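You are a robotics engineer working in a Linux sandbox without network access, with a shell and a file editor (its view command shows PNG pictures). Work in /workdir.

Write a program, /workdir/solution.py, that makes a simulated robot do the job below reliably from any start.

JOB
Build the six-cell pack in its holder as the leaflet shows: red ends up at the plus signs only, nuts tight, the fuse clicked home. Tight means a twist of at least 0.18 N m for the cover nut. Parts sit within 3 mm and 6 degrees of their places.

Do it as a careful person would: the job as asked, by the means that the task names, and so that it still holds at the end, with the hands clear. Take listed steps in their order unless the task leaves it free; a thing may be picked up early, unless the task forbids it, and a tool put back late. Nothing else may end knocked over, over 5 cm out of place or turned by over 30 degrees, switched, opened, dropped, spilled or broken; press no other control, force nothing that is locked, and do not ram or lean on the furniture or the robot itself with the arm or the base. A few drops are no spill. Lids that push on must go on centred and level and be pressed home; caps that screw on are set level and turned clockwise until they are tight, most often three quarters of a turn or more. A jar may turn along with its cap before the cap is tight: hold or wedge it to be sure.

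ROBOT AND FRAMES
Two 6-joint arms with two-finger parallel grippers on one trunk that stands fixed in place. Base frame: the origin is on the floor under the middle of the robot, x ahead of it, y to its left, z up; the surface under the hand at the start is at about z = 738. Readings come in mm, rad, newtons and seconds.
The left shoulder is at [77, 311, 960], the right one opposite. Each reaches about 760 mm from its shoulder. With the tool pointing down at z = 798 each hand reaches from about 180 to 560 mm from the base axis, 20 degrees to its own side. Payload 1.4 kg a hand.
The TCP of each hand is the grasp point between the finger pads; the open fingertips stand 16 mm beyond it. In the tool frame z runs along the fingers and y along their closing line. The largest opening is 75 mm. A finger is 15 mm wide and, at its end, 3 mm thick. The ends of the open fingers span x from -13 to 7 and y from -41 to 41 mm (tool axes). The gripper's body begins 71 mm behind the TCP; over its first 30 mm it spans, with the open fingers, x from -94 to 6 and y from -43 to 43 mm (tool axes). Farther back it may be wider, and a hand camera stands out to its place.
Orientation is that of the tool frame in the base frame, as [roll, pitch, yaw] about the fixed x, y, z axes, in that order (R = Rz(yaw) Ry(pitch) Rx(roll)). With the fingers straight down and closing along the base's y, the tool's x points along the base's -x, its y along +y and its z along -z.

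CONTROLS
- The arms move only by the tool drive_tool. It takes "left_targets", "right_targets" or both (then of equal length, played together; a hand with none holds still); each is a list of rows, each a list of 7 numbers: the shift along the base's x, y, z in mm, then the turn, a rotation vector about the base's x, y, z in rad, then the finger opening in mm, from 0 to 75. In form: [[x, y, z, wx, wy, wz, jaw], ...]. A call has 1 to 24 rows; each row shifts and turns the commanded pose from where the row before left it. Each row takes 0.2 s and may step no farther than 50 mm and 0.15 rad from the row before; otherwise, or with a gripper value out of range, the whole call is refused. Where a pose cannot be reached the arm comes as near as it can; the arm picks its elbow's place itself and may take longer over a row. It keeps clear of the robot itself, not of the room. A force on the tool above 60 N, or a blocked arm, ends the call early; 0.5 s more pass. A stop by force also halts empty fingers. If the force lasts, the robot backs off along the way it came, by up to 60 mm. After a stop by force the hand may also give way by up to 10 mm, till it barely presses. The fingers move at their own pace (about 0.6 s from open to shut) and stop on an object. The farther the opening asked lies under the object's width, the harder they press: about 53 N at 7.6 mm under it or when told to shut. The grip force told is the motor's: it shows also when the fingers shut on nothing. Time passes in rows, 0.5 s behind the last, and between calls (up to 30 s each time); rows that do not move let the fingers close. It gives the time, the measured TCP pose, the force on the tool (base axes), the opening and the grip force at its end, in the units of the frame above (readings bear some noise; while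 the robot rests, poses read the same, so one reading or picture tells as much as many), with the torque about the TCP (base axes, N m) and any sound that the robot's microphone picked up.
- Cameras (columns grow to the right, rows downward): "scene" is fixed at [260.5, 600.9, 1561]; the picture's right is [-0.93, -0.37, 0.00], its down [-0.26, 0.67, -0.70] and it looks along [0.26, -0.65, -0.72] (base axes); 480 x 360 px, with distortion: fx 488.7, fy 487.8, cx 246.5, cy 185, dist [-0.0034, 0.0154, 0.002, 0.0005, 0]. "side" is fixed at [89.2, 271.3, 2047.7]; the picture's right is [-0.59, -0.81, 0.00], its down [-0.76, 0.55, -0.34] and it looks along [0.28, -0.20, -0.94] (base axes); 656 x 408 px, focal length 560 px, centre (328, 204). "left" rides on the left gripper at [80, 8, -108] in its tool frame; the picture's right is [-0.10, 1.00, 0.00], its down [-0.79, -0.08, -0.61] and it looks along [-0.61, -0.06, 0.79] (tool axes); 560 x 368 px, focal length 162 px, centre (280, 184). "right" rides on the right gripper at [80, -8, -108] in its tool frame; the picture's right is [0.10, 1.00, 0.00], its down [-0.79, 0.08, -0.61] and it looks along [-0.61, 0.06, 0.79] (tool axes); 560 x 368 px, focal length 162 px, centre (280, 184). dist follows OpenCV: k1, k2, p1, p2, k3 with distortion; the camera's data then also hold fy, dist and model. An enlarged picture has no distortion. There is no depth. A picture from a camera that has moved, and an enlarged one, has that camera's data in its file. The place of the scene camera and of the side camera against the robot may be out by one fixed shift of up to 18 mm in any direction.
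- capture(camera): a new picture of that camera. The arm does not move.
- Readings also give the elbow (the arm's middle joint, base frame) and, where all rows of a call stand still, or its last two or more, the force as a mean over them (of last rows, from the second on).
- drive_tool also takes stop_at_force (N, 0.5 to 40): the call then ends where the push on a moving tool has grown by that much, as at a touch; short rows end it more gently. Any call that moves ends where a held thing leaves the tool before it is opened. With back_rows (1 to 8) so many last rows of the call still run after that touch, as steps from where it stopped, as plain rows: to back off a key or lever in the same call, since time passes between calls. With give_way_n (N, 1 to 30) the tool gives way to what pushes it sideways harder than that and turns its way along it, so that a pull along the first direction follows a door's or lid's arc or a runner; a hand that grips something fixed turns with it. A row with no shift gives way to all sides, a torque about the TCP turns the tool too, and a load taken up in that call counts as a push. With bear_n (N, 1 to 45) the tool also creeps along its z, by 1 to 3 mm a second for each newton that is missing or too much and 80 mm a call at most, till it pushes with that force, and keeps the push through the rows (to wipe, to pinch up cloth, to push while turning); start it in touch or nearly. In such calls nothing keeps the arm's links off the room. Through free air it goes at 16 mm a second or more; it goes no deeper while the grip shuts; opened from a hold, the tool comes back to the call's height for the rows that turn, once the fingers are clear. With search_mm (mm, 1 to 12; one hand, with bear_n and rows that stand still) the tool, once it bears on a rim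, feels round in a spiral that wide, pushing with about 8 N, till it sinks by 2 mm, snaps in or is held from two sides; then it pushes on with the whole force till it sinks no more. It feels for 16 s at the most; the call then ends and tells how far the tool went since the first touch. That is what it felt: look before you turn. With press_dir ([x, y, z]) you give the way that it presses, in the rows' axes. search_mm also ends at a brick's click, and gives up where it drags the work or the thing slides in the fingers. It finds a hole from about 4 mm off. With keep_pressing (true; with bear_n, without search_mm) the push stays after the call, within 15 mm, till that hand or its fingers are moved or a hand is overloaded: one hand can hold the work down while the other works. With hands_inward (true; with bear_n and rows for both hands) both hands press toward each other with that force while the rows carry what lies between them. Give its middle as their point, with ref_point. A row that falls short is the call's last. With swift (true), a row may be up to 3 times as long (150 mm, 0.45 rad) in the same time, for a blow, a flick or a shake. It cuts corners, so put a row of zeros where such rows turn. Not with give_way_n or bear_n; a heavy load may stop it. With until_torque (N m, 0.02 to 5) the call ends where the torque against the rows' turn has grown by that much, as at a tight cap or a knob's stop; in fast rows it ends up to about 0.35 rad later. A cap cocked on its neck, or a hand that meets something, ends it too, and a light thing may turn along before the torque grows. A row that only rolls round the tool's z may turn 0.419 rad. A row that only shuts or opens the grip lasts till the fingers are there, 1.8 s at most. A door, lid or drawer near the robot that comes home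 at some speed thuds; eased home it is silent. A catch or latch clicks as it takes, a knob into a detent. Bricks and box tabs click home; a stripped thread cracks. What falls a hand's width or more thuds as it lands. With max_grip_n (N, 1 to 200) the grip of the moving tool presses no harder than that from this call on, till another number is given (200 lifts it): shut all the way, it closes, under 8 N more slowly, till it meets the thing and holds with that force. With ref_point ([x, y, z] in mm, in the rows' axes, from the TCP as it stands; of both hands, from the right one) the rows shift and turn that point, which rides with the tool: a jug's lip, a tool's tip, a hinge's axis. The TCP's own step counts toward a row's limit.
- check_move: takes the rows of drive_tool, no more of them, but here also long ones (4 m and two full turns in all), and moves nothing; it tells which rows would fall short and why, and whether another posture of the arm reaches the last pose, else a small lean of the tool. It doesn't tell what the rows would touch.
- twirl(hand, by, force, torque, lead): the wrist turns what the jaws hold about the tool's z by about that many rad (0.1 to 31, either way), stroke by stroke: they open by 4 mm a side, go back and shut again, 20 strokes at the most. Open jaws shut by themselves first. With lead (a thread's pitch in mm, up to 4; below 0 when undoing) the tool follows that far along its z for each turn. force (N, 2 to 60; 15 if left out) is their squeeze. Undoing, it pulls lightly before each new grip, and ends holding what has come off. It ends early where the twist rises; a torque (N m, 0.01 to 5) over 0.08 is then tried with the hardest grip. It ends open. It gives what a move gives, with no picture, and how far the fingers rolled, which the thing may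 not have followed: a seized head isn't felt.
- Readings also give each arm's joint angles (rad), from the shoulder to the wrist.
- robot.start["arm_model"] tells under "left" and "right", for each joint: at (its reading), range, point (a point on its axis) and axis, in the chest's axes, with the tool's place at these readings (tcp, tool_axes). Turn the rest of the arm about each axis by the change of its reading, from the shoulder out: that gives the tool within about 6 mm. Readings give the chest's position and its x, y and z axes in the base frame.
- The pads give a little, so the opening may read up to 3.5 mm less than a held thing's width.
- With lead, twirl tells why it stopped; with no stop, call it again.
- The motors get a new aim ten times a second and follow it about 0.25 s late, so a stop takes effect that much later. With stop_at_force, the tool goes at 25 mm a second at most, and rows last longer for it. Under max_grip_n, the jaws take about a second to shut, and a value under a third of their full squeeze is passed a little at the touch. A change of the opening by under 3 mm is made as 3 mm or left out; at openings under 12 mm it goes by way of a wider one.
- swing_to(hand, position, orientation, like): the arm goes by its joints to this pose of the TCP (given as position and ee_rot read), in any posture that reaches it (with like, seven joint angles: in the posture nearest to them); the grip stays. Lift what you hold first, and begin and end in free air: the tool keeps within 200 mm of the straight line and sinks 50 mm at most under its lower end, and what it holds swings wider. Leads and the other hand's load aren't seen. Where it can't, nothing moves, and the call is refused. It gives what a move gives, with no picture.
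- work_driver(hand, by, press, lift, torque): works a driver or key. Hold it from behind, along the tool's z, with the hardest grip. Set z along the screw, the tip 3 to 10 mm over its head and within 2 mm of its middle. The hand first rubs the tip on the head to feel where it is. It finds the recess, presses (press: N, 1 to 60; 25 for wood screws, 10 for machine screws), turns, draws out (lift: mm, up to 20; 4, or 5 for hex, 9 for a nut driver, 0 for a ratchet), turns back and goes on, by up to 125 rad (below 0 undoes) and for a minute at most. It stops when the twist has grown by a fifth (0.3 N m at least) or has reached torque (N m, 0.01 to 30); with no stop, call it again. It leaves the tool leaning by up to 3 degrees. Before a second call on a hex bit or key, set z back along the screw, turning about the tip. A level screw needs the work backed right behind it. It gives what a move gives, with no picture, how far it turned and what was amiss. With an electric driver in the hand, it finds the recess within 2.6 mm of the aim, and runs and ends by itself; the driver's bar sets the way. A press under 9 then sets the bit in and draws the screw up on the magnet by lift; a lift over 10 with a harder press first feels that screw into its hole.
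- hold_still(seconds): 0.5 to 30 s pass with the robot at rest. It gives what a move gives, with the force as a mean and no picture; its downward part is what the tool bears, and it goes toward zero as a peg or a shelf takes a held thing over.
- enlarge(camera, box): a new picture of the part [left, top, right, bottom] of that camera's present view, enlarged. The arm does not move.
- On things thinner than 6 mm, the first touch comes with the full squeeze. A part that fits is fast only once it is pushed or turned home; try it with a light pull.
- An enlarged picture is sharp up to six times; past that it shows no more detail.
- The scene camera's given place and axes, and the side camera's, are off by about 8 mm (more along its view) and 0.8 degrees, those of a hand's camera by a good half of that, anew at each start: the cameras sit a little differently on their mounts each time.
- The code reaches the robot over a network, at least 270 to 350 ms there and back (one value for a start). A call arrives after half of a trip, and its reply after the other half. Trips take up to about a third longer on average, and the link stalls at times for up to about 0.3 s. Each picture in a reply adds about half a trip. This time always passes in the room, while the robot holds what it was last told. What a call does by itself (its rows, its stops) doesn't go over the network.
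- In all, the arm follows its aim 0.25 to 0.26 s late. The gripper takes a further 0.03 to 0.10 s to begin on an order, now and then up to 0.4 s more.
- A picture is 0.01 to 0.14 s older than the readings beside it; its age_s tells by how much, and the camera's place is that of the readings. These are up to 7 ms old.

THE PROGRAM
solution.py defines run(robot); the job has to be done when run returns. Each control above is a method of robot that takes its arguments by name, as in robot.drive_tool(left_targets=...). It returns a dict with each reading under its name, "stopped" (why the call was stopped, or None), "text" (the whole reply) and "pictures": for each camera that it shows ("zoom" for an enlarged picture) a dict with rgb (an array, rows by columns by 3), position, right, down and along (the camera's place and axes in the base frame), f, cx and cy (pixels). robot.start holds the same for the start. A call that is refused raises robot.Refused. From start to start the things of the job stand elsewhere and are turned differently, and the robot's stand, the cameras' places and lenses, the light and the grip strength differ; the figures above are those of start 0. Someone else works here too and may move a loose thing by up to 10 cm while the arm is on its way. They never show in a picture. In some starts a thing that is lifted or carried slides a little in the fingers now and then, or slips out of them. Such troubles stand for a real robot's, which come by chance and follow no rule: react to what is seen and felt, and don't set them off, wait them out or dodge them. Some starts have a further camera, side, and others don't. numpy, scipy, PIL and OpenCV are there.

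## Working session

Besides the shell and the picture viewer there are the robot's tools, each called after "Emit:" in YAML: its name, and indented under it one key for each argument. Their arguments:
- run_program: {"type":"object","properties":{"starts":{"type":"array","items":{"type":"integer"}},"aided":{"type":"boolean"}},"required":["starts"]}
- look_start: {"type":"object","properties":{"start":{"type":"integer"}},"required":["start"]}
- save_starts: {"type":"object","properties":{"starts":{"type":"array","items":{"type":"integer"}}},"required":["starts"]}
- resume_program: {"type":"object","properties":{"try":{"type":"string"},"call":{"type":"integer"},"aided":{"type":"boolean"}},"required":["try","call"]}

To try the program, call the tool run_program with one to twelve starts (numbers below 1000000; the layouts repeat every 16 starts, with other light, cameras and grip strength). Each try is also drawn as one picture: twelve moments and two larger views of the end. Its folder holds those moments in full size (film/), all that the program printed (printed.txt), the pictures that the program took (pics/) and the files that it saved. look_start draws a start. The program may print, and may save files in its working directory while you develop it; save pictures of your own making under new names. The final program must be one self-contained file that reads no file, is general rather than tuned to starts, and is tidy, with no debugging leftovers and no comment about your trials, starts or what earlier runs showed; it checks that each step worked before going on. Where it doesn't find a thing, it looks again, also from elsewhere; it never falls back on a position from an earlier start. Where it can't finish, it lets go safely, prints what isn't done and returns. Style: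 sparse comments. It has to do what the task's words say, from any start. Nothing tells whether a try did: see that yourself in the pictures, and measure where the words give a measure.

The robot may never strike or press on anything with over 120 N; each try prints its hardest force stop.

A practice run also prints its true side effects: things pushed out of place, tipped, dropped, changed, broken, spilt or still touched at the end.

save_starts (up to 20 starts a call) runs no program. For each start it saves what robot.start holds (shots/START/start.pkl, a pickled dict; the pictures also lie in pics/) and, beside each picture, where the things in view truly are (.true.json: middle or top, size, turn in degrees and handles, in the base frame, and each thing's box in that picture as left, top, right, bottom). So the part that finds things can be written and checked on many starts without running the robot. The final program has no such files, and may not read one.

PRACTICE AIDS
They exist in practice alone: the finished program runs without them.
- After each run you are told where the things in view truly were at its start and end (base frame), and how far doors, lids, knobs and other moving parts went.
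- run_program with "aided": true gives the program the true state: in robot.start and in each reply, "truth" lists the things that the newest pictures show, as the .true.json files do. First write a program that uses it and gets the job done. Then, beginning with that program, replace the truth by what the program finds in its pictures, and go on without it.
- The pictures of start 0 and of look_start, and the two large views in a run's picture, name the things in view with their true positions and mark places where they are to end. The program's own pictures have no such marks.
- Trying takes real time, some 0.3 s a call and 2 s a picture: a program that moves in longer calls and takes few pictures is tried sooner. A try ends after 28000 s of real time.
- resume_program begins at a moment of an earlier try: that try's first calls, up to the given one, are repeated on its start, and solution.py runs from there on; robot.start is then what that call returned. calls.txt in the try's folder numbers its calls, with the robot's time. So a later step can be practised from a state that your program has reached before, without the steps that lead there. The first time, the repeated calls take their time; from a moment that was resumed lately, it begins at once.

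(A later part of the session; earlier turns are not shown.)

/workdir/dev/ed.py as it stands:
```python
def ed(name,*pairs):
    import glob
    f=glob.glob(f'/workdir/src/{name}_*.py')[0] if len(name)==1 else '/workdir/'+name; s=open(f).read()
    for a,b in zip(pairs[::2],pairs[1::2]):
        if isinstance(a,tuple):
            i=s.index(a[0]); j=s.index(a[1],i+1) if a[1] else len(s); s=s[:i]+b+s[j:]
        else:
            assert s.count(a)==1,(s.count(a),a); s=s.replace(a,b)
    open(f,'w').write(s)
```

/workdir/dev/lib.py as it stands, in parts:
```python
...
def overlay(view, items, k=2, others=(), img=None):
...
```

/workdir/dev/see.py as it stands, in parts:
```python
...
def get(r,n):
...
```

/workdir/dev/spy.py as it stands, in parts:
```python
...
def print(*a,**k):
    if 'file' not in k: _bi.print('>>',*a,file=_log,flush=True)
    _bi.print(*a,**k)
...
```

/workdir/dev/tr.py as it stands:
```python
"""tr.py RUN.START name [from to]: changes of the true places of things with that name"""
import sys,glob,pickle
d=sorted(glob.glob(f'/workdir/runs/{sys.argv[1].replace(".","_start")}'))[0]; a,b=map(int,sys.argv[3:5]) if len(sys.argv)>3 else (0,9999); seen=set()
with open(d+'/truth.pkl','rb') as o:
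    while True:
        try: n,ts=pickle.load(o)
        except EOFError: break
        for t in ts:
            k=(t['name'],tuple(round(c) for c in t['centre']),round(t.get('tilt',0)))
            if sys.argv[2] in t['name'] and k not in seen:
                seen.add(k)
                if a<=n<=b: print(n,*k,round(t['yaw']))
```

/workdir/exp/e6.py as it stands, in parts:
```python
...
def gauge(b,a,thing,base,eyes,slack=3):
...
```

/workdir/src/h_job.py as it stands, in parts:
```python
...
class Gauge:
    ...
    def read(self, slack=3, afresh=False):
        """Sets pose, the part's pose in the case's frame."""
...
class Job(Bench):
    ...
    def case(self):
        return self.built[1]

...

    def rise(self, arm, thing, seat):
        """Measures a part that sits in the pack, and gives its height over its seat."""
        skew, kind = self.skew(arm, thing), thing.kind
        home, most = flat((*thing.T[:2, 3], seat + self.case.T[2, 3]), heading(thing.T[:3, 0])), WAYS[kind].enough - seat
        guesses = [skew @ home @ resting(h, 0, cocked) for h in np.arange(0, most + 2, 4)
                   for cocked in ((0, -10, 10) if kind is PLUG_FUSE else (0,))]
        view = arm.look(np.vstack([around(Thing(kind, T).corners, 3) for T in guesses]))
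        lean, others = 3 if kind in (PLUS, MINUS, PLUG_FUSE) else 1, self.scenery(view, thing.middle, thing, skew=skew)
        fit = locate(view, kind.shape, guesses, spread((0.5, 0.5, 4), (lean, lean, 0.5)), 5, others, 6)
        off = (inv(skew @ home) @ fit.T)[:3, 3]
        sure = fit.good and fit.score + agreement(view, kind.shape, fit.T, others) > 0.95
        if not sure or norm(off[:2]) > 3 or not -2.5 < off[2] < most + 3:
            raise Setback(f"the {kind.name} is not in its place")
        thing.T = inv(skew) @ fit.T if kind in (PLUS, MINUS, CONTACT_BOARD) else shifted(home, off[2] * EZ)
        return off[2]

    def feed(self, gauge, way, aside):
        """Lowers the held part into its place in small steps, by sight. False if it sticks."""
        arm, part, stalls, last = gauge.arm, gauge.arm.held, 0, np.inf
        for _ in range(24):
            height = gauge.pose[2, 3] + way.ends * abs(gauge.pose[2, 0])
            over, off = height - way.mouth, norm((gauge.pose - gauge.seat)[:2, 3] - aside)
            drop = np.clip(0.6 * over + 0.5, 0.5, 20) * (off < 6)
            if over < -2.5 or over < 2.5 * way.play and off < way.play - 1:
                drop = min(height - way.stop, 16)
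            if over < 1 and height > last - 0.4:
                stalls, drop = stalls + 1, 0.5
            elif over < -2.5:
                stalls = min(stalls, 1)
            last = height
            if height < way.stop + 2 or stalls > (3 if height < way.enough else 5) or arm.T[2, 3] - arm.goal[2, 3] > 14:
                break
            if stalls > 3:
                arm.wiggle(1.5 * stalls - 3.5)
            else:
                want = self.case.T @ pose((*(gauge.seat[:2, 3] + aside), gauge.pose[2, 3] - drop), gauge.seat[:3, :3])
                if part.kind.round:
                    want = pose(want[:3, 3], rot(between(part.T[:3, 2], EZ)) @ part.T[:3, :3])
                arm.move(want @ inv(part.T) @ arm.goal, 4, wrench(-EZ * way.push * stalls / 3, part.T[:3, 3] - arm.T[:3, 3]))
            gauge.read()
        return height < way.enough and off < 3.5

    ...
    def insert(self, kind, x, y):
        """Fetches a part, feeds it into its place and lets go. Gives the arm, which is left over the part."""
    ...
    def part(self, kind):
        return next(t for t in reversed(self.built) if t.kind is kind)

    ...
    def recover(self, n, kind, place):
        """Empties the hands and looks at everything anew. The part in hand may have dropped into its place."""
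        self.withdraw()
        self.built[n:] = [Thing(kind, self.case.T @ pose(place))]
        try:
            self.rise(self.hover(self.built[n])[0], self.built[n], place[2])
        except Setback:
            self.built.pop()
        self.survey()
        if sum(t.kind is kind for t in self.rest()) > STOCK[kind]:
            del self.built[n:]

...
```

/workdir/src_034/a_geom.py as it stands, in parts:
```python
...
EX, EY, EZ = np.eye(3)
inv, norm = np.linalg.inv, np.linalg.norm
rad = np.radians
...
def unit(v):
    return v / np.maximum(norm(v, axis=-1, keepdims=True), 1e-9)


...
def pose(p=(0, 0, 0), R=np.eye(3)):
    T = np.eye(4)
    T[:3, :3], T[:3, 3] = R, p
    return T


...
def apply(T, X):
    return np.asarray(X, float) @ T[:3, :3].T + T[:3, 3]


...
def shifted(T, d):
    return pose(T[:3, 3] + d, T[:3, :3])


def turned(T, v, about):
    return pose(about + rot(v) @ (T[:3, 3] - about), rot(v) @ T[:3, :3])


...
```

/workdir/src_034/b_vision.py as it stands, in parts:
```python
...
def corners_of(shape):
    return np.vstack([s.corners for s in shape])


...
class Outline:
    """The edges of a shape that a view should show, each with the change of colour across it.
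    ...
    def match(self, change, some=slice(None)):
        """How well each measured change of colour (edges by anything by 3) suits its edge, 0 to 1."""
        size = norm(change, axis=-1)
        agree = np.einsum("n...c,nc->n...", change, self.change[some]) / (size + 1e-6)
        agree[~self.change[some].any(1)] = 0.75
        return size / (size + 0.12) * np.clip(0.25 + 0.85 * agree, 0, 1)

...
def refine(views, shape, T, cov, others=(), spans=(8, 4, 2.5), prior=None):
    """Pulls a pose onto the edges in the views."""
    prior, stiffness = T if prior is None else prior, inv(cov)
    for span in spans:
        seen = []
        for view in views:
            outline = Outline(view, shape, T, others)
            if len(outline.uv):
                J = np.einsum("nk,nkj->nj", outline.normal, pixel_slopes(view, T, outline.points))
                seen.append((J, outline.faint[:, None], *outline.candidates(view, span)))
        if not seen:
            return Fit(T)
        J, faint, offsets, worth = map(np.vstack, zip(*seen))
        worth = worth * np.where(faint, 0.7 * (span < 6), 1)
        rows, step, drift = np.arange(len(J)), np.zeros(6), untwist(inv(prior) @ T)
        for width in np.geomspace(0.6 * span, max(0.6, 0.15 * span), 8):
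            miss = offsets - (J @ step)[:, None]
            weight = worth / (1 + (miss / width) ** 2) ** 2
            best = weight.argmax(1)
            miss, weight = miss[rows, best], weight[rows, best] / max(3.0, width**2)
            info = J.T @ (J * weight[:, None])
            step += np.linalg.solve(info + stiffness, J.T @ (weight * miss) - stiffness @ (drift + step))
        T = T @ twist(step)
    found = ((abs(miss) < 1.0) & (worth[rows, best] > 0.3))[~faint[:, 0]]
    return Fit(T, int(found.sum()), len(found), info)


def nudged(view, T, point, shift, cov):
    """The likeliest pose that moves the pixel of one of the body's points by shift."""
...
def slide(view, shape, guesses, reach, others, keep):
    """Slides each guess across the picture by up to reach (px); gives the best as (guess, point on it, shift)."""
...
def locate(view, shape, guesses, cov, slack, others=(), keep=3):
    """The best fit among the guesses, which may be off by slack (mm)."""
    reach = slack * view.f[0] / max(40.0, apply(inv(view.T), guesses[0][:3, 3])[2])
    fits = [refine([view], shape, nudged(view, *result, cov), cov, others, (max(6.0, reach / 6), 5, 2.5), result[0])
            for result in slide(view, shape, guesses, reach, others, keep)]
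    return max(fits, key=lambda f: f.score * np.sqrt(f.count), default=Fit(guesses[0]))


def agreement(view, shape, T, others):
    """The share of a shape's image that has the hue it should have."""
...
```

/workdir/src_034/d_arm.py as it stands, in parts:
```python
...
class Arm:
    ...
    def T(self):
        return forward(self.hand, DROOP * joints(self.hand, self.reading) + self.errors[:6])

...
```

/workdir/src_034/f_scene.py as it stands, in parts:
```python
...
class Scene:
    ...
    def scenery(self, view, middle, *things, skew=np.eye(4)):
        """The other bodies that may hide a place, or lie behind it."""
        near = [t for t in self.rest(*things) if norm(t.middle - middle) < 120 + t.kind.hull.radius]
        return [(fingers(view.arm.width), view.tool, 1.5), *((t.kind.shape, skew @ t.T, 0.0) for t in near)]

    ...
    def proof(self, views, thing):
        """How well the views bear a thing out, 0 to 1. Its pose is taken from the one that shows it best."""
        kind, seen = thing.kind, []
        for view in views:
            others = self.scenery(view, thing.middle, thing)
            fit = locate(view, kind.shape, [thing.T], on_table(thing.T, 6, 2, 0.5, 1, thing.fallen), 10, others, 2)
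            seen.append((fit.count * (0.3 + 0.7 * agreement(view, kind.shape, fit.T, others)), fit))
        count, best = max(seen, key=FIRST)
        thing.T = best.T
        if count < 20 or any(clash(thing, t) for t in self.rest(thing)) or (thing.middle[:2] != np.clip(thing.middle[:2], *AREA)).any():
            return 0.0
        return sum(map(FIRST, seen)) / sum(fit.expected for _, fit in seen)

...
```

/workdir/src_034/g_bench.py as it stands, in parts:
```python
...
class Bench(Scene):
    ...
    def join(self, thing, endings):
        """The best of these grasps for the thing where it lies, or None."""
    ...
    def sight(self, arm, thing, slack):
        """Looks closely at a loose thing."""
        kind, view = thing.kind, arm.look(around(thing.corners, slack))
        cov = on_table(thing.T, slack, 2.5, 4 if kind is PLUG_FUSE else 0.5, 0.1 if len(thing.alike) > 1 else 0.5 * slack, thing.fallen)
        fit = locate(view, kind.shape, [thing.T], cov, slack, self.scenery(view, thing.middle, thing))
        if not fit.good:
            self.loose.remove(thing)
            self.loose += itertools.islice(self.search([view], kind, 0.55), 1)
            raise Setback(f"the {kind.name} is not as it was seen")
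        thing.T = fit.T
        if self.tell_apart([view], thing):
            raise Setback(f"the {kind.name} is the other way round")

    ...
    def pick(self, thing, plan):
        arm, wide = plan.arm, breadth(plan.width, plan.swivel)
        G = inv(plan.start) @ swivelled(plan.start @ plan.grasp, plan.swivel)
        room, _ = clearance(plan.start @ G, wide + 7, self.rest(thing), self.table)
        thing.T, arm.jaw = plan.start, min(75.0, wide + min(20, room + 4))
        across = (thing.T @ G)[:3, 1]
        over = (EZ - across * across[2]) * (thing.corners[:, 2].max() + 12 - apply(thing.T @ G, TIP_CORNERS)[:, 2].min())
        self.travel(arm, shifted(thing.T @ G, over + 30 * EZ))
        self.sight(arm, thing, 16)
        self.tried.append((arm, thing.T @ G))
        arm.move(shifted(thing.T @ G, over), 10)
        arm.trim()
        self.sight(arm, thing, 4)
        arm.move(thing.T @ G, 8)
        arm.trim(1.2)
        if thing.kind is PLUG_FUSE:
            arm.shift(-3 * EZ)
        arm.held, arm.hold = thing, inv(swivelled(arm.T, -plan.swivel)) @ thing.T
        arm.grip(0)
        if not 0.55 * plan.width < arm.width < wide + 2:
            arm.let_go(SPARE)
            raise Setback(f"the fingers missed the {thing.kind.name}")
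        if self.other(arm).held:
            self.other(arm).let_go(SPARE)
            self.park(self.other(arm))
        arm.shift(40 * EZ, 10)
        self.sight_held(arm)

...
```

```bash
cd /workdir && python dev/see.py 033.31 1 1 210 >/dev/null; cp out/a.png out/b.png; python dev/see.py 034.30 1 1 108 >/dev/null; cp out/a.png out/c.png; python dev/see.py 034.33 2 1 58 84 >/dev/null; python - <<'EOF'
import cv2,numpy as np
a,b,c=(cv2.imread(f'/workdir/out/{n}.png') for n in 'abc')
cv2.imwrite('/workdir/out/a.png',np.vstack([np.hstack([b,c]),a]))
EOF
python dev/lg.py 034.33 43 60 -v | grep -v anchor | cut -c1-140;  python dev/lg.py 034.33 84 84 -v | cut -c1-150; python dev/tr.py 034.33 'round cell' 50 90 | tail -12 | tr '\n' ';'
```

```text
== 034_start33
#44 r cross<park n29 [250 -400 950] y-10 t-0 miss[1.7 1.1 -0.7] F[2 0 0] M[0.04 -0.02 0.03] w74.7/0 
#45 l cross<travel n15 [331.5 166.5 875.8] y-30 t35 miss[-0.4 -0.6 2.5] F[2 0 2] M[0.01 0.07 -0.01] w40.6/0 
 @46 sight<pick PLUS_CELL s0.88 n229 [337.1 162.8 747] [-0.2 -0 60] moved[-0.5 -1.3 -0.1] 0.1s
#47 l pick<fetch n4 [331.4 165.7 845.7] y-30 t35 miss[0.4 -0.5 1.8] F[1 -1 1] M[0.04 0.03 0] w40.6/0 
#48 l trim<pick n1 [331.4 165.7 845.7] y-30 t35 miss[0.4 0.4 1.6] F[1 -1 1] M[0.02 0.01 0.09] w40.6/0 
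#49 l trim<pick n1 [331.4 165.7 845.7] y-30 t35 miss[-0.5 -0.4 -0.7] F[1 2 4] M[-0.01 0.08 -0.07] w40.6/0 
 @50 sight<pick PLUS_CELL s0.90 n230 [336.9 163 747.1] [-0.1 0.1 60] moved[-0.1 0.2 0.1] 0.1s
#51 l pick<fetch n4 [331.6 166.2 817.7] y-30 t35 miss[-0.5 -0 -1.9] F[0 0 1] M[0 0.03 0] w40.6/0 
#52 l trim<pick n1 [331.6 166.2 817.7] y-30 t35 miss[-0.7 0.8 -1.2] F[1 0 -2] M[-0.01 -0.03 0.02] w40.6/0 
#53 l trim<pick n1 [331.6 166.2 817.7] y-30 t35 miss[-0.2 -0.5 -1.2] F[-1 1 -3] M[-0.04 -0.06 0.01] w40.6/0 
#54 l trim<pick n1 [331.6 166.2 817.7] y-30 t35 miss[-0.7 1.1 -0.4] F[-4 -1 -1] M[-0.03 -0.04 0.05] w40.6/0 
#55 l pick<fetch grip 0 F[0 0 -1] M[-0.02 -0.03 0.02] w20.1/50
#56 l pick<fetch n5 [331.6 166.2 857.7] y-30 t35 miss[-1.3 -0.4 0.9] F[4 -1 -2] M[-0.03 -0.04 -0.03] w20.1/50 
 @57 sight_held<pick PLUS_CELL s0.88 n185 [337.3 164.1 788] [0.3 -0.3 60.1] moved[-1.9 1.7 -1.1] 0.0s
 @57 sight_held<pick PLUS_CELL s0.88 n184 [337.2 164.1 788] [0.2 -0.3 60.1] moved[-24.5 14.6 -7.3] 0.1s
#58 l cross<travel n20 [562.5 66.6 919.4] y-24 t35 miss[-1.5 2 -0.7] F[0 -1 -1] M[0.03 0.03 0.01] w19.8/50 
 @59 sight_held<insert PLUS_CELL s0.68 n144 [567.5 66.9 847.9] [0.5 -0.4 66.2] moved[0.2 0.2 -0.1] 0.0s
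 @59 sight_held<insert PLUS_CELL s0.73 n152 [570.8 64.8 846.9] [-0.4 -0.1 66.2] moved[-20.9 8.8 -6.3] 0.1s
 @60 read<__init__ PLUS_CELL s0.54 n113 [568.1 66.9 847.3] [1.1 -0.8 66.2] moved[0.6 -0 -0.5] 0.1s
 GAUGE [-2.6 0.2 87.5] [-0.1 1.1 0.1] hold [36.7 0.3 62.1] [-143.7 0.5 90.6]
== 034_start33
 @84 find<anchor HOLDER s0.77 n318 [554.9 62.2 758.6] [-0.5 0.2 -84.1] moved[-0.2 -0.7 -0] 0.0s
 @84 find<anchor CASE s0.95 n797 [553.8 62.8 758.7] [-0.5 0.3 -84.1] moved[-0.1 0 0.1] 0.0s
 @84 read<feed PLUS_CELL s0.65 n111 [571.9 60.7 780.7] [-0.8 0.3 66.3] moved[0 -0 0.1] 0.0s
 GAUGE [3.8 5.1 22.2] [1 -0.8 0.3] hold [33.9 -1.1 65.1] [-145.1 -0.3 90]
67 round cell (571, 60, 822) 0 -111;69 round cell (571, 59, 819) 1 -111;71 round cell (569, 59, 819) 1 -111;73 round cell (565, 59, 819) 1 -111;75 round cell (566, 59, 819) 1 -111;76 round cell (566, 58, 819) 1 -111;79 round cell (570, 56, 819) 0 -111;81 round cell (571, 57, 818) 0 -111;83 round cell (572, 57, 813) 0 -111;85 round cell (571, 57, 813) 0 -111;87 round cell (571, 57, 812) 0 -111;89 round cell (571, 57, 812) 1 -111;Traceback (most recent call last):
  File "/workdir/dev/see.py", line 20, in <module>
    plain=n.endswith('p'); v=get(r,int(n.rstrip('p'))); im=cv2.resize(v.rgb[:,:,::-1],None,fx=k,fy=k,interpolation=cv2.INTER_CUBIC)
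                             ~~~^^^^^^^^^^^^^^^^^^^^^^
  File "/workdir/dev/see.py", line 5, in get
    d=load(f'{run_dir(r)}/v/{n:04d}.pkl'); d['rgb']=cv2.imread(f'{run_dir(r)}/v/{n:04d}.png')[:,:,::-1].copy()
  File "/workdir/dev/lib.py", line 7, in load
    def load(f): return pickle.load(open(f,'rb'))
                                    ~~~~^^^^^^^^
FileNotFoundError: [Errno 2] No such file or directory: '/workdir/runs/034_start33/v/0058.pkl'
[ WARN:0@0.007] global loadsave.cpp:275 findDecoder imread_('/workdir/out/a.png'): can't open/read file: check file path/integrity
Traceback (most recent call last):
  File "<stdin>", line 3, in <module>
ValueError: all the input arrays must have same number of dimensions, but the array at index 0 has 3 dimension(s) and the array at index 1 has 2 dimension(s)
```

View /workdir/out/a.png

```text
The path /workdir/out/a.png does not exist. Please provide a valid path.
```

```bash
cd /workdir && python dev/see.py 034.33 2 1 59 84 >/dev/null; python - <<'EOF'
import cv2,numpy as np
a,b,c=(cv2.imread(f'/workdir/out/{n}.png') for n in 'abc')
cv2.imwrite('/workdir/out/a.png',np.vstack([np.hstack([b,c]),a]))
EOF
```

```text
(no output)
```

View /workdir/out/a.png

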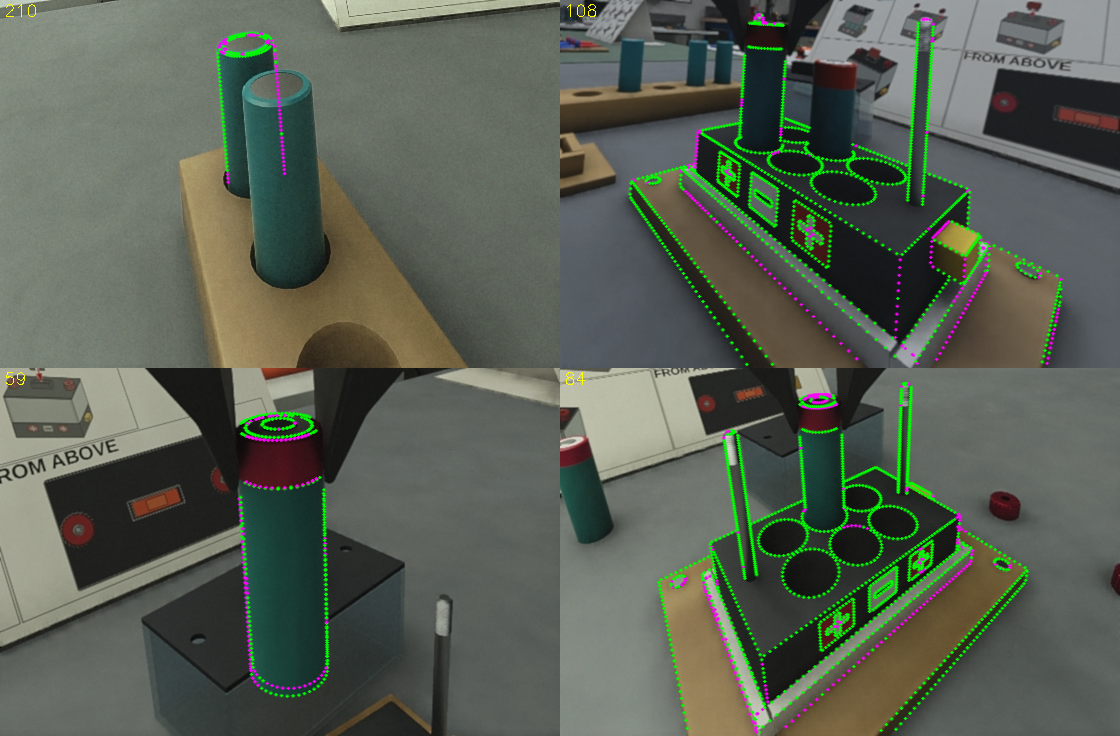

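```bash
cd /workdir && cat > /tmp/s.py <<'EOF'
import sys; sys.path.insert(0,'/workdir/dev')
from see import *
v=get('033.31',210); x=v.fits[0]; T=x['guesses'][0]
reach=x['slack']*v.f[0]/apply(inv(v.T),T[:3,3])[2]
o=Outline(v,x['shape'],T,x['others']); print(reach,len(o.uv),(~o.faint).sum(),[(len(s),t[:3,3]) for s,t,g in x['others']])
for r in slide(v,x['shape'],[T],reach,x['others'],3):
    f=refine([v],x['shape'],nudged(v,*r,x['cov']),x['cov'],x['others'],(max(6,reach/6),5,2.5),r[0]); print(r[2],f.score,f.count,f.T[:3,3]-T[:3,3])
f=locate(v,x['shape'],[T],x['cov'],5,x['others']); print(f.score,f.count,f.T[:3,3]-T[:3,3])
EOF
python /tmp/s.py; cat > /tmp/m.py <<'EOF'
import re,glob,numpy as np
for d in sorted(glob.glob('/workdir/runs/03[345]_*')):
    for l in open(d+'/log.txt'):
        if m:=re.match(r'  @(\d+) sight<\S+ (\S+) s(\S+) n(\d+) .*moved\[(.*)\]',l):
            mv=np.linalg.norm([float(x) for x in m[5].split()])
            if mv>13 or float(m[3])<0.62: print(d[-11:],m[1],m[2],m[3],m[4],round(mv))
EOF
python /tmp/m.py
```

```text
51.014676775216564 175 151 [(4, array([577.91, 189.15, 879.38])), (7, array([526.39, 189.27, 735.93])), (4, array([616.14, 192.32, 741.69])), (2, array([459.7 , 105.74, 735.54]))]
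[ 0 -4] 0.5408805031446541 86 [-4.1   1.71  1.19]
[12 -8] 0.422360248447205 68 [-2.25  2.88  0.83]
[36 40] 0.6078431372549019 93 [28.74  3.91  2.14]
0.8757763975155279 141 [-1.44  0.72  0.45]
033_start17 200 MINUS_CELL 0.60 93 3
033_start19 624 FUSE 0.51 71 6
033_start20 253 BOARD 0.12 103 14
033_start21 301 COVER 0.10 37 17
033_start23 228 BOARD 0.04 37 15
033_start26 559 NUT 0.00 0 0
033_start26 717 FUSE 0.57 134 3
033_start26 720 FUSE 0.56 120 2
033_start28 738 FUSE 0.00 0 0
033_start31 210 MINUS_CELL 0.61 93 29
033_start31 243 MINUS_CELL 0.25 45 31
034_start18 278 BOARD 0.13 107 19
034_start27 242 BOARD 0.10 91 8
034_start29 289 COVER 0.07 29 15
034_start29 662 FUSE 0.60 138 4
034_start29 667 FUSE 0.53 116 3
034_start30 298 BOARD 0.10 83 9
034_start36 619 FUSE 0.54 118 2
034_start40 286 BOARD 0.61 295 3
034_start42 698 FUSE 0.60 133 3
035_start25 67 COVER 0.41 166 9
035_start30 119 FUSE 0.59 129 11
035_start30 123 FUSE 0.60 123 1
035_start30 141 FUSE 0.00 0 0
035_start42 67 COVER 0.25 142 7
035_start42 137 FUSE 0.48 95 4
035_start42 159 FUSE 0.57 142 11
035_start42 162 FUSE 0.53 106 2
```

```bash
cd /workdir && cat > dev/many.py <<'EOF'
"""many.py cols scale RUN.START:n ... : pictures of several runs with fits"""
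from see import *
cols,k=int(sys.argv[1]),float(sys.argv[2]); ims=[]
for a in sys.argv[3:]:
    r,n=a.split(':'); v=get(r,int(n.rstrip('p'))); im=cv2.resize(v.rgb[:,:,::-1],None,fx=k,fy=k,interpolation=cv2.INTER_CUBIC)
    for x in ([] if n.endswith('p') else v.fits[-1:]): im=overlay(v,[(x['shape'],x['T'])],k,x['others'],im)
    im=np.ascontiguousarray(im[::-1,::-1]); cv2.putText(im,a,(4,16),0,0.55,(0,255,255),1); ims.append(im)
while len(ims)%cols: ims.append(0*ims[0])
cv2.imwrite('/workdir/out/a.png',np.vstack([np.hstack(ims[i:i+cols]) for i in range(0,len(ims),cols)]))
EOF
python dev/many.py 2 1 033.19:624 034.36:619 034.29:667 033.26:720
```

```text
(no output)
```

View /workdir/out/a.png

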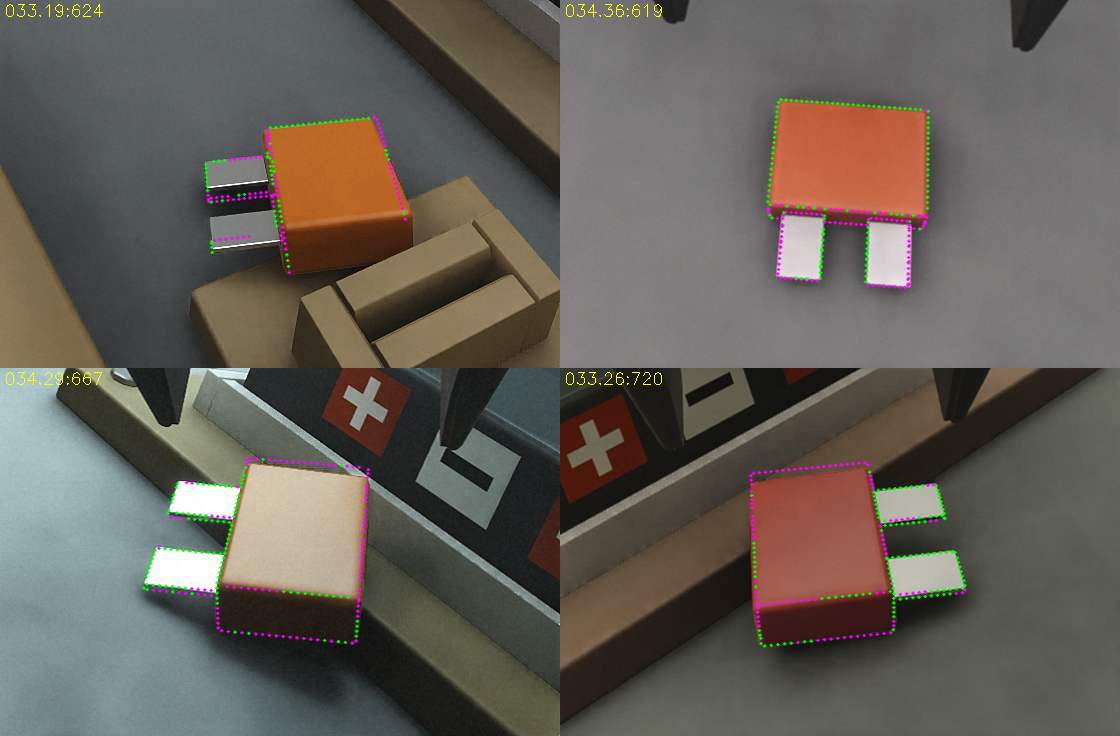

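```bash
cd /workdir && cat > /tmp/e.py <<'EOF'
import sys; sys.path.insert(0,'/workdir/dev')
from ed import ed
ed('b','found = ((abs(miss) < 1.0) & (worth[rows, best] > 0.3))[~faint[:, 0]]',
'''near = abs(miss) < np.maximum(1.0, 0.3 * norm(J[:, :3], axis=1))
    found = (near & (worth[rows, best] > 0.3))[~faint[:, 0]]''')
ed('g','''        fit = locate(view, kind.shape, [thing.T], cov, slack, self.scenery(view, thing.middle, thing))
''','''        others = self.scenery(view, thing.middle, thing)
        fit = max((locate(view, kind.shape, [thing.T], cov, reach, others) for reach in {4, slack}), key=lambda f: f.score)
''',
'''        self.sight(arm, thing, 16)
        self.tried.append((arm, thing.T @ G))
''','''        self.tried.append((arm, thing.T @ G))
        self.sight(arm, thing, 16)
''')
ed('h','''                want = self.case.T @ pose((*(gauge.seat[:2, 3] + aside), gauge.pose[2, 3] - drop), gauge.seat[:3, :3])
''','''                xy = gauge.pose[:2, 3] if part.kind.round and over < -6 else gauge.seat[:2, 3] + aside
                want = self.case.T @ pose((*xy, gauge.pose[2, 3] - drop), gauge.seat[:3, :3])
''','return height < way.enough and off < 3.5','return height < way.enough and off < 2.5 * way.play + 1')
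EOF
python /tmp/e.py; cat > /tmp/s.py <<'EOF'
import sys; sys.path.insert(0,'/workdir/dev')
from see import *
import re
for d in sorted(glob.glob('/workdir/runs/03[345]_*')):
    r=d.split('/')[-1].replace('_start','.')
    for l in open(d+'/log.txt'):
        if m:=re.match(r'  @(\d+) (sight|rise)<(\S+) (\S+) s(\S+) n(\d+) ',l):
            if 0.15<float(m[5])<0.58:
                v=get(r,int(m[1])); x=v.fits[0]
                f=locate(v,x['shape'],x['guesses'],x['cov'],x['slack'],x['others'],6 if m[2]=='rise' else 3)
                print(r,m[1],m[2],m[3],m[4],m[5],m[6],'->',round(f.score,2),f.count,f.good)
EOF
python /tmp/s.py
```

```text
033.19 624 sight pick FUSE 0.51 71 -> 0.63 87 True
033.21 306 rise recover COVER 0.23 120 -> 0.23 120 False
033.21 911 rise recover FUSE 0.20 29 -> 0.2 29 False
033.26 564 rise recover NUT 0.22 17 -> 0.26 21 False
033.26 717 sight pick FUSE 0.57 134 -> 0.73 171 True
033.26 720 sight pick FUSE 0.56 120 -> 0.75 160 True
033.26 803 rise finish FUSE 0.57 81 -> 0.77 102 True
033.28 718 rise recover FUSE 0.26 29 -> 0.26 29 False
033.28 744 rise recover FUSE 0.25 28 -> 0.25 28 False
033.31 243 sight pick MINUS_CELL 0.25 45 -> 0.28 49 False
033.31 248 rise recover MINUS_CELL 0.35 64 -> 0.45 81 False
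034.15 725 rise finish FUSE 0.51 72 -> 0.79 112 True
034.18 727 rise finish FUSE 0.55 55 -> 0.78 78 True
034.21 744 rise finish FUSE 0.39 38 -> 0.43 42 False
034.21 750 rise recover FUSE 0.20 29 -> 0.2 29 False
034.21 832 rise finish FUSE 0.27 43 -> 0.46 67 False
034.21 838 rise recover FUSE 0.48 80 -> 0.54 91 True
034.27 533 rise tighten NUT 0.50 56 -> 0.84 89 True
034.29 294 rise recover COVER 0.27 137 -> 0.27 138 False
034.29 667 sight pick FUSE 0.53 116 -> 0.72 157 True
034.30 800 rise finish FUSE 0.22 42 -> 0.32 60 False
034.30 807 rise recover FUSE 0.23 44 -> 0.25 50 False
034.30 884 rise finish FUSE 0.51 79 -> 0.62 100 True
034.36 619 sight pick FUSE 0.54 118 -> 0.77 168 True
034.40 340 rise finish BOARD 0.56 194 -> 0.79 268 True
035.25 67 sight pick COVER 0.41 166 -> 0.51 203 True
035.25 72 rise recover COVER 0.16 80 -> 0.19 96 False
035.25 142 rise finish COVER 0.36 119 -> 0.4 132 False
035.30 146 rise recover FUSE 0.29 29 -> 0.29 29 False
035.42 67 sight pick COVER 0.25 142 -> 0.25 147 False
035.42 137 sight pick FUSE 0.48 95 -> 0.6 118 True
035.42 141 rise recover FUSE 0.20 29 -> 0.2 29 False
035.42 159 sight pick FUSE 0.57 142 -> 0.72 181 True
035.42 162 sight pick FUSE 0.53 106 -> 0.79 157 True
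```

```bash
cd /workdir && python dev/many.py 2 1 034.21:838 035.25:67 033.31:248 035.42:67; python dev/lg.py 035.25 56 67 | cut -c1-130 | tail -12;  python dev/lg.py 035.42 56 67 | cut -c1-130 | tail -12; python dev/tr.py 035.25 'pack cover' 50 90 | tail -5;  python dev/tr.py 035.42 'pack cover' 50 90 | tail -5
```

```text
 @57 sight_held COVER s0.76 n213 [445.1 238.8 791.3] [0.1 0.1 -150] moved[-23.5 -13.5 -5.7]
#58 l set_down n6 [432.8 236.5 816.4] y30 t60 miss[4.2 -3.4 -0.4] F[-1 0 3] w9.8/58 
#59 l trim n1 [432.8 236.5 816.4] y30 t60 miss[-1.2 1 -3] F[1 -1 -2] w9.8/58 
#60 l trim n1 [432.8 236.5 816.4] y30 t60 miss[0.4 0.9 -0.6] F[3 -2 -3] w9.8/58 
#61 l set_down n3 [432.8 236.5 806.4] y30 t60 miss[0.4 -0.9 2.6] F[-1 2 1] w9.8/58 
#62 l let_go grip 22 F[0 -1 0] w21.7/0
#63 l let_go n4 [432.8 236.5 851.4] y30 t60 miss[-0.8 1.9 -0.3] F[-1 1 -3] w21.7/0 
PICK cover right ease 1.96 w10.5 sw0 x0 from [433 235.9 806.3] y30 t60 to [535.9 -159.8 845.6] y83 t60
#64 l cross n20 [250 400 950] y10 t-0 miss[0.2 0.4 -0.4] F[0 -1 0] w21.7/0 
#66 r cross n41 [433 235.9 860.1] y30 t60 miss[0.1 -1.6 4.6] F[2 3 1] w30.1/0 
 @67 sight COVER s0.41 n166 [443.6 247.3 741.5] [-0.3 -0 -150.2] moved[3.6 7.3 2.5]
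>> cover: the cover is not as it was seen
#56 r set_down n6 [339 -5.6 824.2] y79 t60 miss[-0.5 -1.5 -2] F[0 0 1] w33.3/54 
#57 r trim n1 [339 -5.6 824.2] y79 t60 miss[-0.1 -0.4 -1.7] F[-1 0 1] w33.3/52 
#58 r trim n1 [339 -5.6 824.2] y79 t60 miss[-0 -0.6 -1.6] F[0 0 -2] w33.3/53 
#59 r trim n1 [339 -5.6 824.2] y79 t60 miss[-1 -0.4 -0.5] F[0 0 -2] w33.3/53 
#60 r set_down n3 [339 -5.6 814.2] y79 t60 miss[0.5 1.1 2.1] F[0 0 1] w33.3/53 
#61 r let_go grip 45 F[0 0 0] w45.3/0
#62 r let_go n4 [339 -5.6 859.2] y79 t60 miss[0.1 0.3 -0.4] F[0 1 -1] w45.3/0 
PICK cover left ease 2.12 w32.7 sw0 x0 from [342.5 4.3 819] y-120 t25 to [517.7 73.6 858.3] y-1 t25
#64 r cross n28 [250 -400 950] y-10 t-0 miss[2.1 1.8 1.1] F[-1 0 0] w45.3/0 
#66 l cross n31 [342.5 4.3 872.8] y-120 t25 miss[1 -1.2 2.2] F[3 -2 2] w52.6/0 
 @67 sight COVER s0.25 n142 [337.5 -6.3 748.3] [0.1 -0 155.2] moved[-2.5 -6.3 0.6]
>> cover: the cover is not as it was seen
58 pack cover (443, 251, 779) 1 -149
59 pack cover (437, 254, 776) 0 -149
60 pack cover (439, 254, 779) 1 -149
61 pack cover (439, 254, 773) 1 -149
62 pack cover (439, 254, 765) 0 -146
57 pack cover (333, -3, 788) 1 158
58 pack cover (332, -3, 787) 1 158
59 pack cover (332, -3, 788) 1 158
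60 pack cover (334, -2, 781) 0 158
61 pack cover (333, -4, 779) 0 159
```

View /workdir/out/a.png

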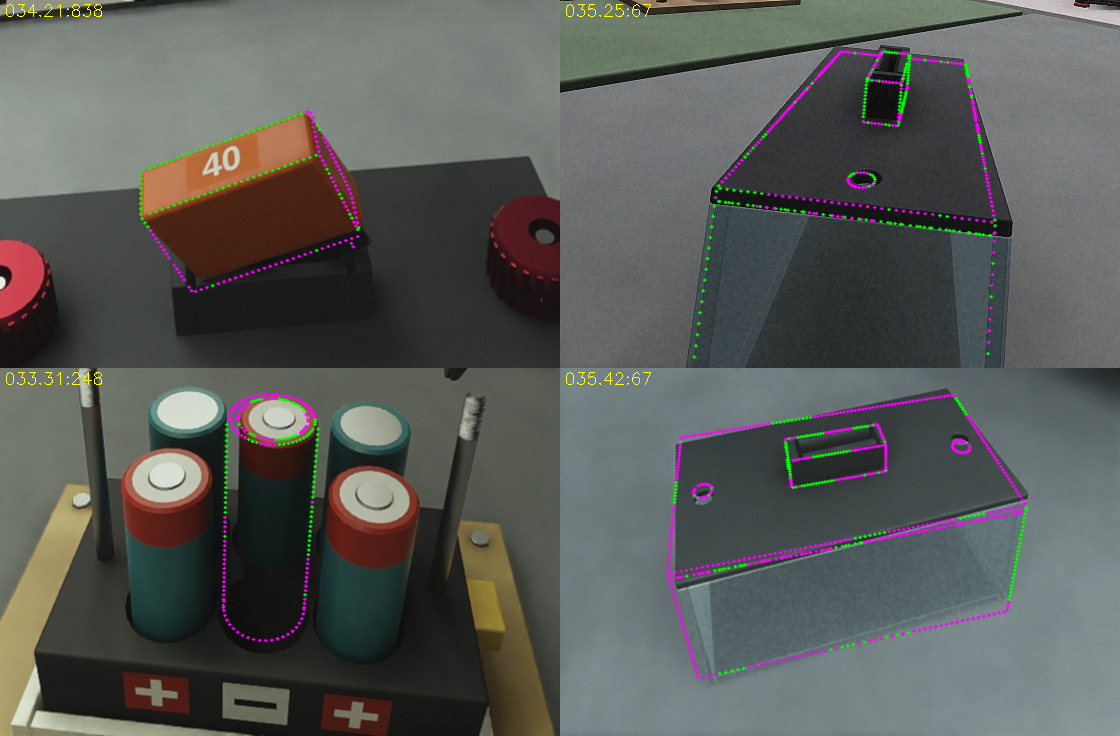

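```bash
cd /workdir && cat > /tmp/s.py <<'EOF'
import sys; sys.path.insert(0,'/workdir/dev')
from see import *
import re
out=collections.defaultdict(list)
for d in sorted(glob.glob('/workdir/runs/03[345]_*')):
    r=d.split('/')[-1].replace('_start','.'); L=open(d+'/log.txt').read().split('\n'); fed=False
    for i,l in enumerate(L):
        if l.startswith(('STEP','PICK')): fed=False
        if 'let_go<insert' in l: fed=True
        if m:=re.match(r'  @(\d+) (rise)<(\S+) (\S+) s(\S+) n(\d+) ',l):
            if m[3]=='tighten' and float(m[5])>0.75: continue
            v=get(r,int(m[1])); x=v.fits[0]
            f=locate(v,x['shape'],x['guesses'],x['cov'],x['slack'],x['others'],6); a=agreement(v,x['shape'],f.T,x['others'])
            out[m[4],m[3],fed].append((round(f.score+a,2),round(f.score,2),r+':'+m[1]))
for k in sorted(out):
    v=sorted(out[k],reverse=not k[2]); print(k,len(v),' '.join(f'{a}/{b}@{c}' for a,b,c in v[:3]),'| score',(min if k[2] else max)(b for a,b,c in v))
EOF
python /tmp/s.py
```

```text
('BOARD', 'finish', True) 24 1.71/0.79@034.40:340 1.73/0.88@033.28:331 1.83/0.91@033.24:375 | score 0.79
('BOARD', 'recover', False) 8 0.54/0.2@033.17:358 0.53/0.19@033.23:233 0.52/0.19@033.17:313 | score 0.2
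('COVER', 'finish', True) 35 1.37/0.4@035.25:142 1.8/0.8@034.29:366 1.81/0.81@035.21:89 | score 0.4
('COVER', 'press', True) 4 1.94/0.94@033.28:404 1.95/0.95@034.21:371 1.98/0.98@033.23:359 | score 0.94
('COVER', 'recover', False) 4 1.17/0.19@035.25:72 1.12/0.13@035.42:72 0.99/0.27@034.29:294 | score 0.27
('COVER', 'recover', True) 1 1.99/0.99@035.25:149 | score 0.99
('FUSE', 'finish', True) 52 0.32/0.32@034.30:800 0.45/0.43@034.21:744 1.42/0.46@034.21:832 | score 0.32
('FUSE', 'press', True) 20 1.65/0.71@034.42:775 1.69/0.74@034.21:951 1.74/0.76@033.24:870 | score 0.71
('FUSE', 'recover', False) 5 0.29/0.29@035.30:146 0.26/0.26@033.28:718 0.25/0.25@033.28:744 | score 0.29
('FUSE', 'recover', True) 3 0.2/0.2@034.21:750 0.25/0.25@034.30:807 1.47/0.54@034.21:838 | score 0.2
('MINUS_CELL', 'finish', True) 83 1.06/0.8@033.31:182 1.09/0.64@034.40:215 1.09/0.88@033.19:197 | score 0.64
('MINUS_CELL', 'press', True) 4 1.67/0.81@034.15:224 1.75/0.95@034.42:176 1.77/0.77@033.21:227 | score 0.77
('MINUS_CELL', 'recover', False) 2 0.78/0.45@033.31:248 0.13/0.13@033.22:169 | score 0.45
('MINUS_CELL', 'recover', True) 7 1.51/0.88@033.19:202 1.52/0.9@033.17:240 1.69/0.82@033.25:208 | score 0.82
('NUT', 'recover', False) 1 0.33/0.26@033.26:564 | score 0.26
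('NUT', 'tighten', True) 56 1.48/0.76@034.33:732 1.5/0.77@034.33:705 1.51/0.83@033.22:611 | score 0.69
('PLUS_CELL', 'finish', True) 72 1.64/0.65@033.16:137 1.69/0.72@033.21:134 1.7/0.76@034.21:148 | score 0.65
('PLUS_CELL', 'recover', False) 2 0.35/0.09@033.25:59 0.34/0.17@034.18:96 | score 0.17
```

```bash
cd /workdir && cat > /tmp/e.py <<'EOF'
import sys; sys.path.insert(0,'/workdir/dev')
from ed import ed
ed('g','''        fit = max((locate(view, kind.shape, [thing.T], cov, reach, others) for reach in {4, slack}), key=lambda f: f.score)
''','''        guesses = [turned(thing.T, EZ * rad(yaw), thing.middle) for yaw in ((0,) if len(thing.alike) > 1 else (0, -4, 4, -8, 8))]
        fit = max((locate(view, kind.shape, guesses, cov, reach, others) for reach in {4, slack}), key=lambda f: f.score)
''')
ed('h','def rise(self, arm, thing, seat):','def rise(self, arm, thing, seat, level=0.95):',
'fit.T, others) > 0.95','fit.T, others) > level',
'self.built[n], place[2])\n        except Setback:','self.built[n], place[2], level=1.3)\n        except Setback:')
EOF
python /tmp/e.py; cat > /tmp/s.py <<'EOF'
import sys; sys.path.insert(0,'/workdir/dev')
from see import *
import re
worse=0;N=0
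for d in sorted(glob.glob('/workdir/runs/03[45]_*')):
    r=d.split('/')[-1].replace('_start','.')
    for l in open(d+'/log.txt'):
        if m:=re.match(r'  @(\d+) (sight)<(\S+) (\S+) s(\S+) n(\d+) ',l):
            v=get(r,int(m[1])); x=v.fits[0]; T=x['guesses'][0]; rnd=m[4] in('PLUS_CELL','MINUS_CELL','NUT')
            g=[turned(T,EZ*rad(a),apply(T,corners_of(x['shape']).mean(0))) for a in ((0,) if rnd else (0,-4,4,-8,8))]
            f=max((locate(v,x['shape'],g,x['cov'],k,x['others']) for k in {4,x['slack']}),key=lambda f:f.score); N+=1
            dd=norm((f.T-x['T'])[:3,3])
            if f.score<0.66 or dd>3: print(r,m[1],m[4],m[5],m[6],'->',round(f.score,2),f.count,f.good,round(dd,1))
print(N)
EOF
python /tmp/s.py
```

```text
034.18 278 BOARD 0.13 107 -> 0.05 42 False 2.7
034.21 884 FUSE 0.79 106 -> 0.97 141 True 5.8
034.27 242 BOARD 0.10 91 -> 0.1 91 False 0.0
034.29 289 COVER 0.07 29 -> 0.08 39 False 5.5
034.30 298 BOARD 0.10 83 -> 0.13 106 False 11.8
034.40 186 MINUS_CELL 0.69 106 -> 0.78 116 True 8.7
034.40 761 FUSE 0.69 137 -> 0.84 168 True 3.2
035.25 46 COVER 0.70 208 -> 0.91 329 True 3.5
035.25 67 COVER 0.41 166 -> 0.51 203 True 0.0
035.25 92 COVER 0.84 331 -> 0.66 263 True 2.1
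035.30 68 COVER 0.72 419 -> 0.67 382 True 3.9
035.30 119 FUSE 0.59 129 -> 0.65 143 True 0.0
035.30 141 FUSE 0.00 0 -> 0.0 0 False 0.0
035.42 137 FUSE 0.48 95 -> 0.75 138 True 4.0
354
```

```bash
cd /workdir && cat > /tmp/s.py <<'EOF'
import sys; sys.path.insert(0,'/workdir/dev')
from see import *
import re
S=[];t0=time.time()
for d in sorted(glob.glob('/workdir/runs/03[45]_*')):
    r=d.split('/')[-1].replace('_start','.')
    for l in open(d+'/log.txt'):
        if m:=re.match(r'  @(\d+) (sight)<(\S+) (\S+) s(\S+) n(\d+) ',l):
            v=get(r,int(m[1])); x=v.fits[0]; T=x['guesses'][0]; rnd=m[4] in('PLUS_CELL','MINUS_CELL','NUT')
            f0=locate(v,x['shape'],[T],x['cov'],x['slack'],x['others']); f=f0
            mid=apply(T,corners_of(x['shape']).mean(0)); ray=unit(mid-v.T[:3,3])
            for start in (T,None):
                start=f.T if start is None else start
                g=[shifted(turned(start,EZ*rad(a),mid),ray*k) for a in ((0,) if rnd else (0,-4,4)) for k in (0,-6,6)]
                f=max(f,locate(v,x['shape'],g,x['cov'],4,x['others'],4),key=lambda f:f.score)
            dd=norm((f.T-f0.T)[:3,3]); S.append((f0.score,f.score))
            if f.score<0.7 or dd>3: print(r,m[1],m[4],round(f0.score,2),f0.count,'->',round(f.score,2),f.count,f.good,round(dd,1),(f.T-T)[:3,3].round())
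print(len(S),np.mean(S,0),(time.time()-t0)/len(S))
EOF
python /tmp/s.py
```

```text
034.18 278 BOARD 0.13 107 -> 0.13 107 False 0.0 [ 16. -10.   1.]
034.27 242 BOARD 0.1 91 -> 0.11 93 False 5.4 [-5. -4.  5.]
034.27 632 FUSE 0.82 168 -> 0.87 172 True 4.5 [-4. -2.  5.]
034.29 289 COVER 0.09 35 -> 0.09 39 False 4.6 [ 2. 11. -4.]
034.29 369 NUT 0.79 93 -> 0.94 106 True 6.0 [-5.  1.  6.]
034.29 374 NUT 0.83 92 -> 0.87 95 True 3.6 [-2.  2.  2.]
034.30 298 BOARD 0.11 88 -> 0.12 96 False 10.6 [-14.  11.   3.]
034.33 453 NUT 0.92 102 -> 0.98 110 True 3.6 [-2.  1.  0.]
034.36 619 FUSE 0.77 168 -> 0.83 181 True 4.7 [-3.  2.  4.]
034.37 353 NUT 0.88 93 -> 0.94 102 True 4.5 [-3.  2.  3.]
034.40 186 MINUS_CELL 0.71 108 -> 0.79 118 True 9.0 [ 0. -1. -2.]
034.40 188 MINUS_CELL 0.76 89 -> 0.86 99 True 11.6 [ 7. -6. -3.]
035.21 47 COVER 0.66 259 -> 0.66 262 True 0.0 [-0.  1. -1.]
035.25 46 COVER 0.72 214 -> 0.91 332 True 3.4 [-2.  2. -5.]
035.25 67 COVER 0.51 203 -> 0.97 375 True 7.8 [-2.  4.  7.]
035.30 68 COVER 0.72 419 -> 0.94 546 True 6.7 [ 2. -6.  5.]
035.30 71 COVER 0.67 392 -> 0.92 521 True 5.9 [-4.  5.  3.]
035.30 141 FUSE 0.0 0 -> 0.0 0 False 0.0 [0. 0. 0.]
035.31 98 FUSE 0.92 119 -> 0.92 122 True 4.3 [-5.  1.  4.]
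035.42 137 FUSE 0.6 118 -> 0.73 138 True 5.0 [-3. -1.  5.]
354 [0.88 0.9 ] 0.19416797026402532
```

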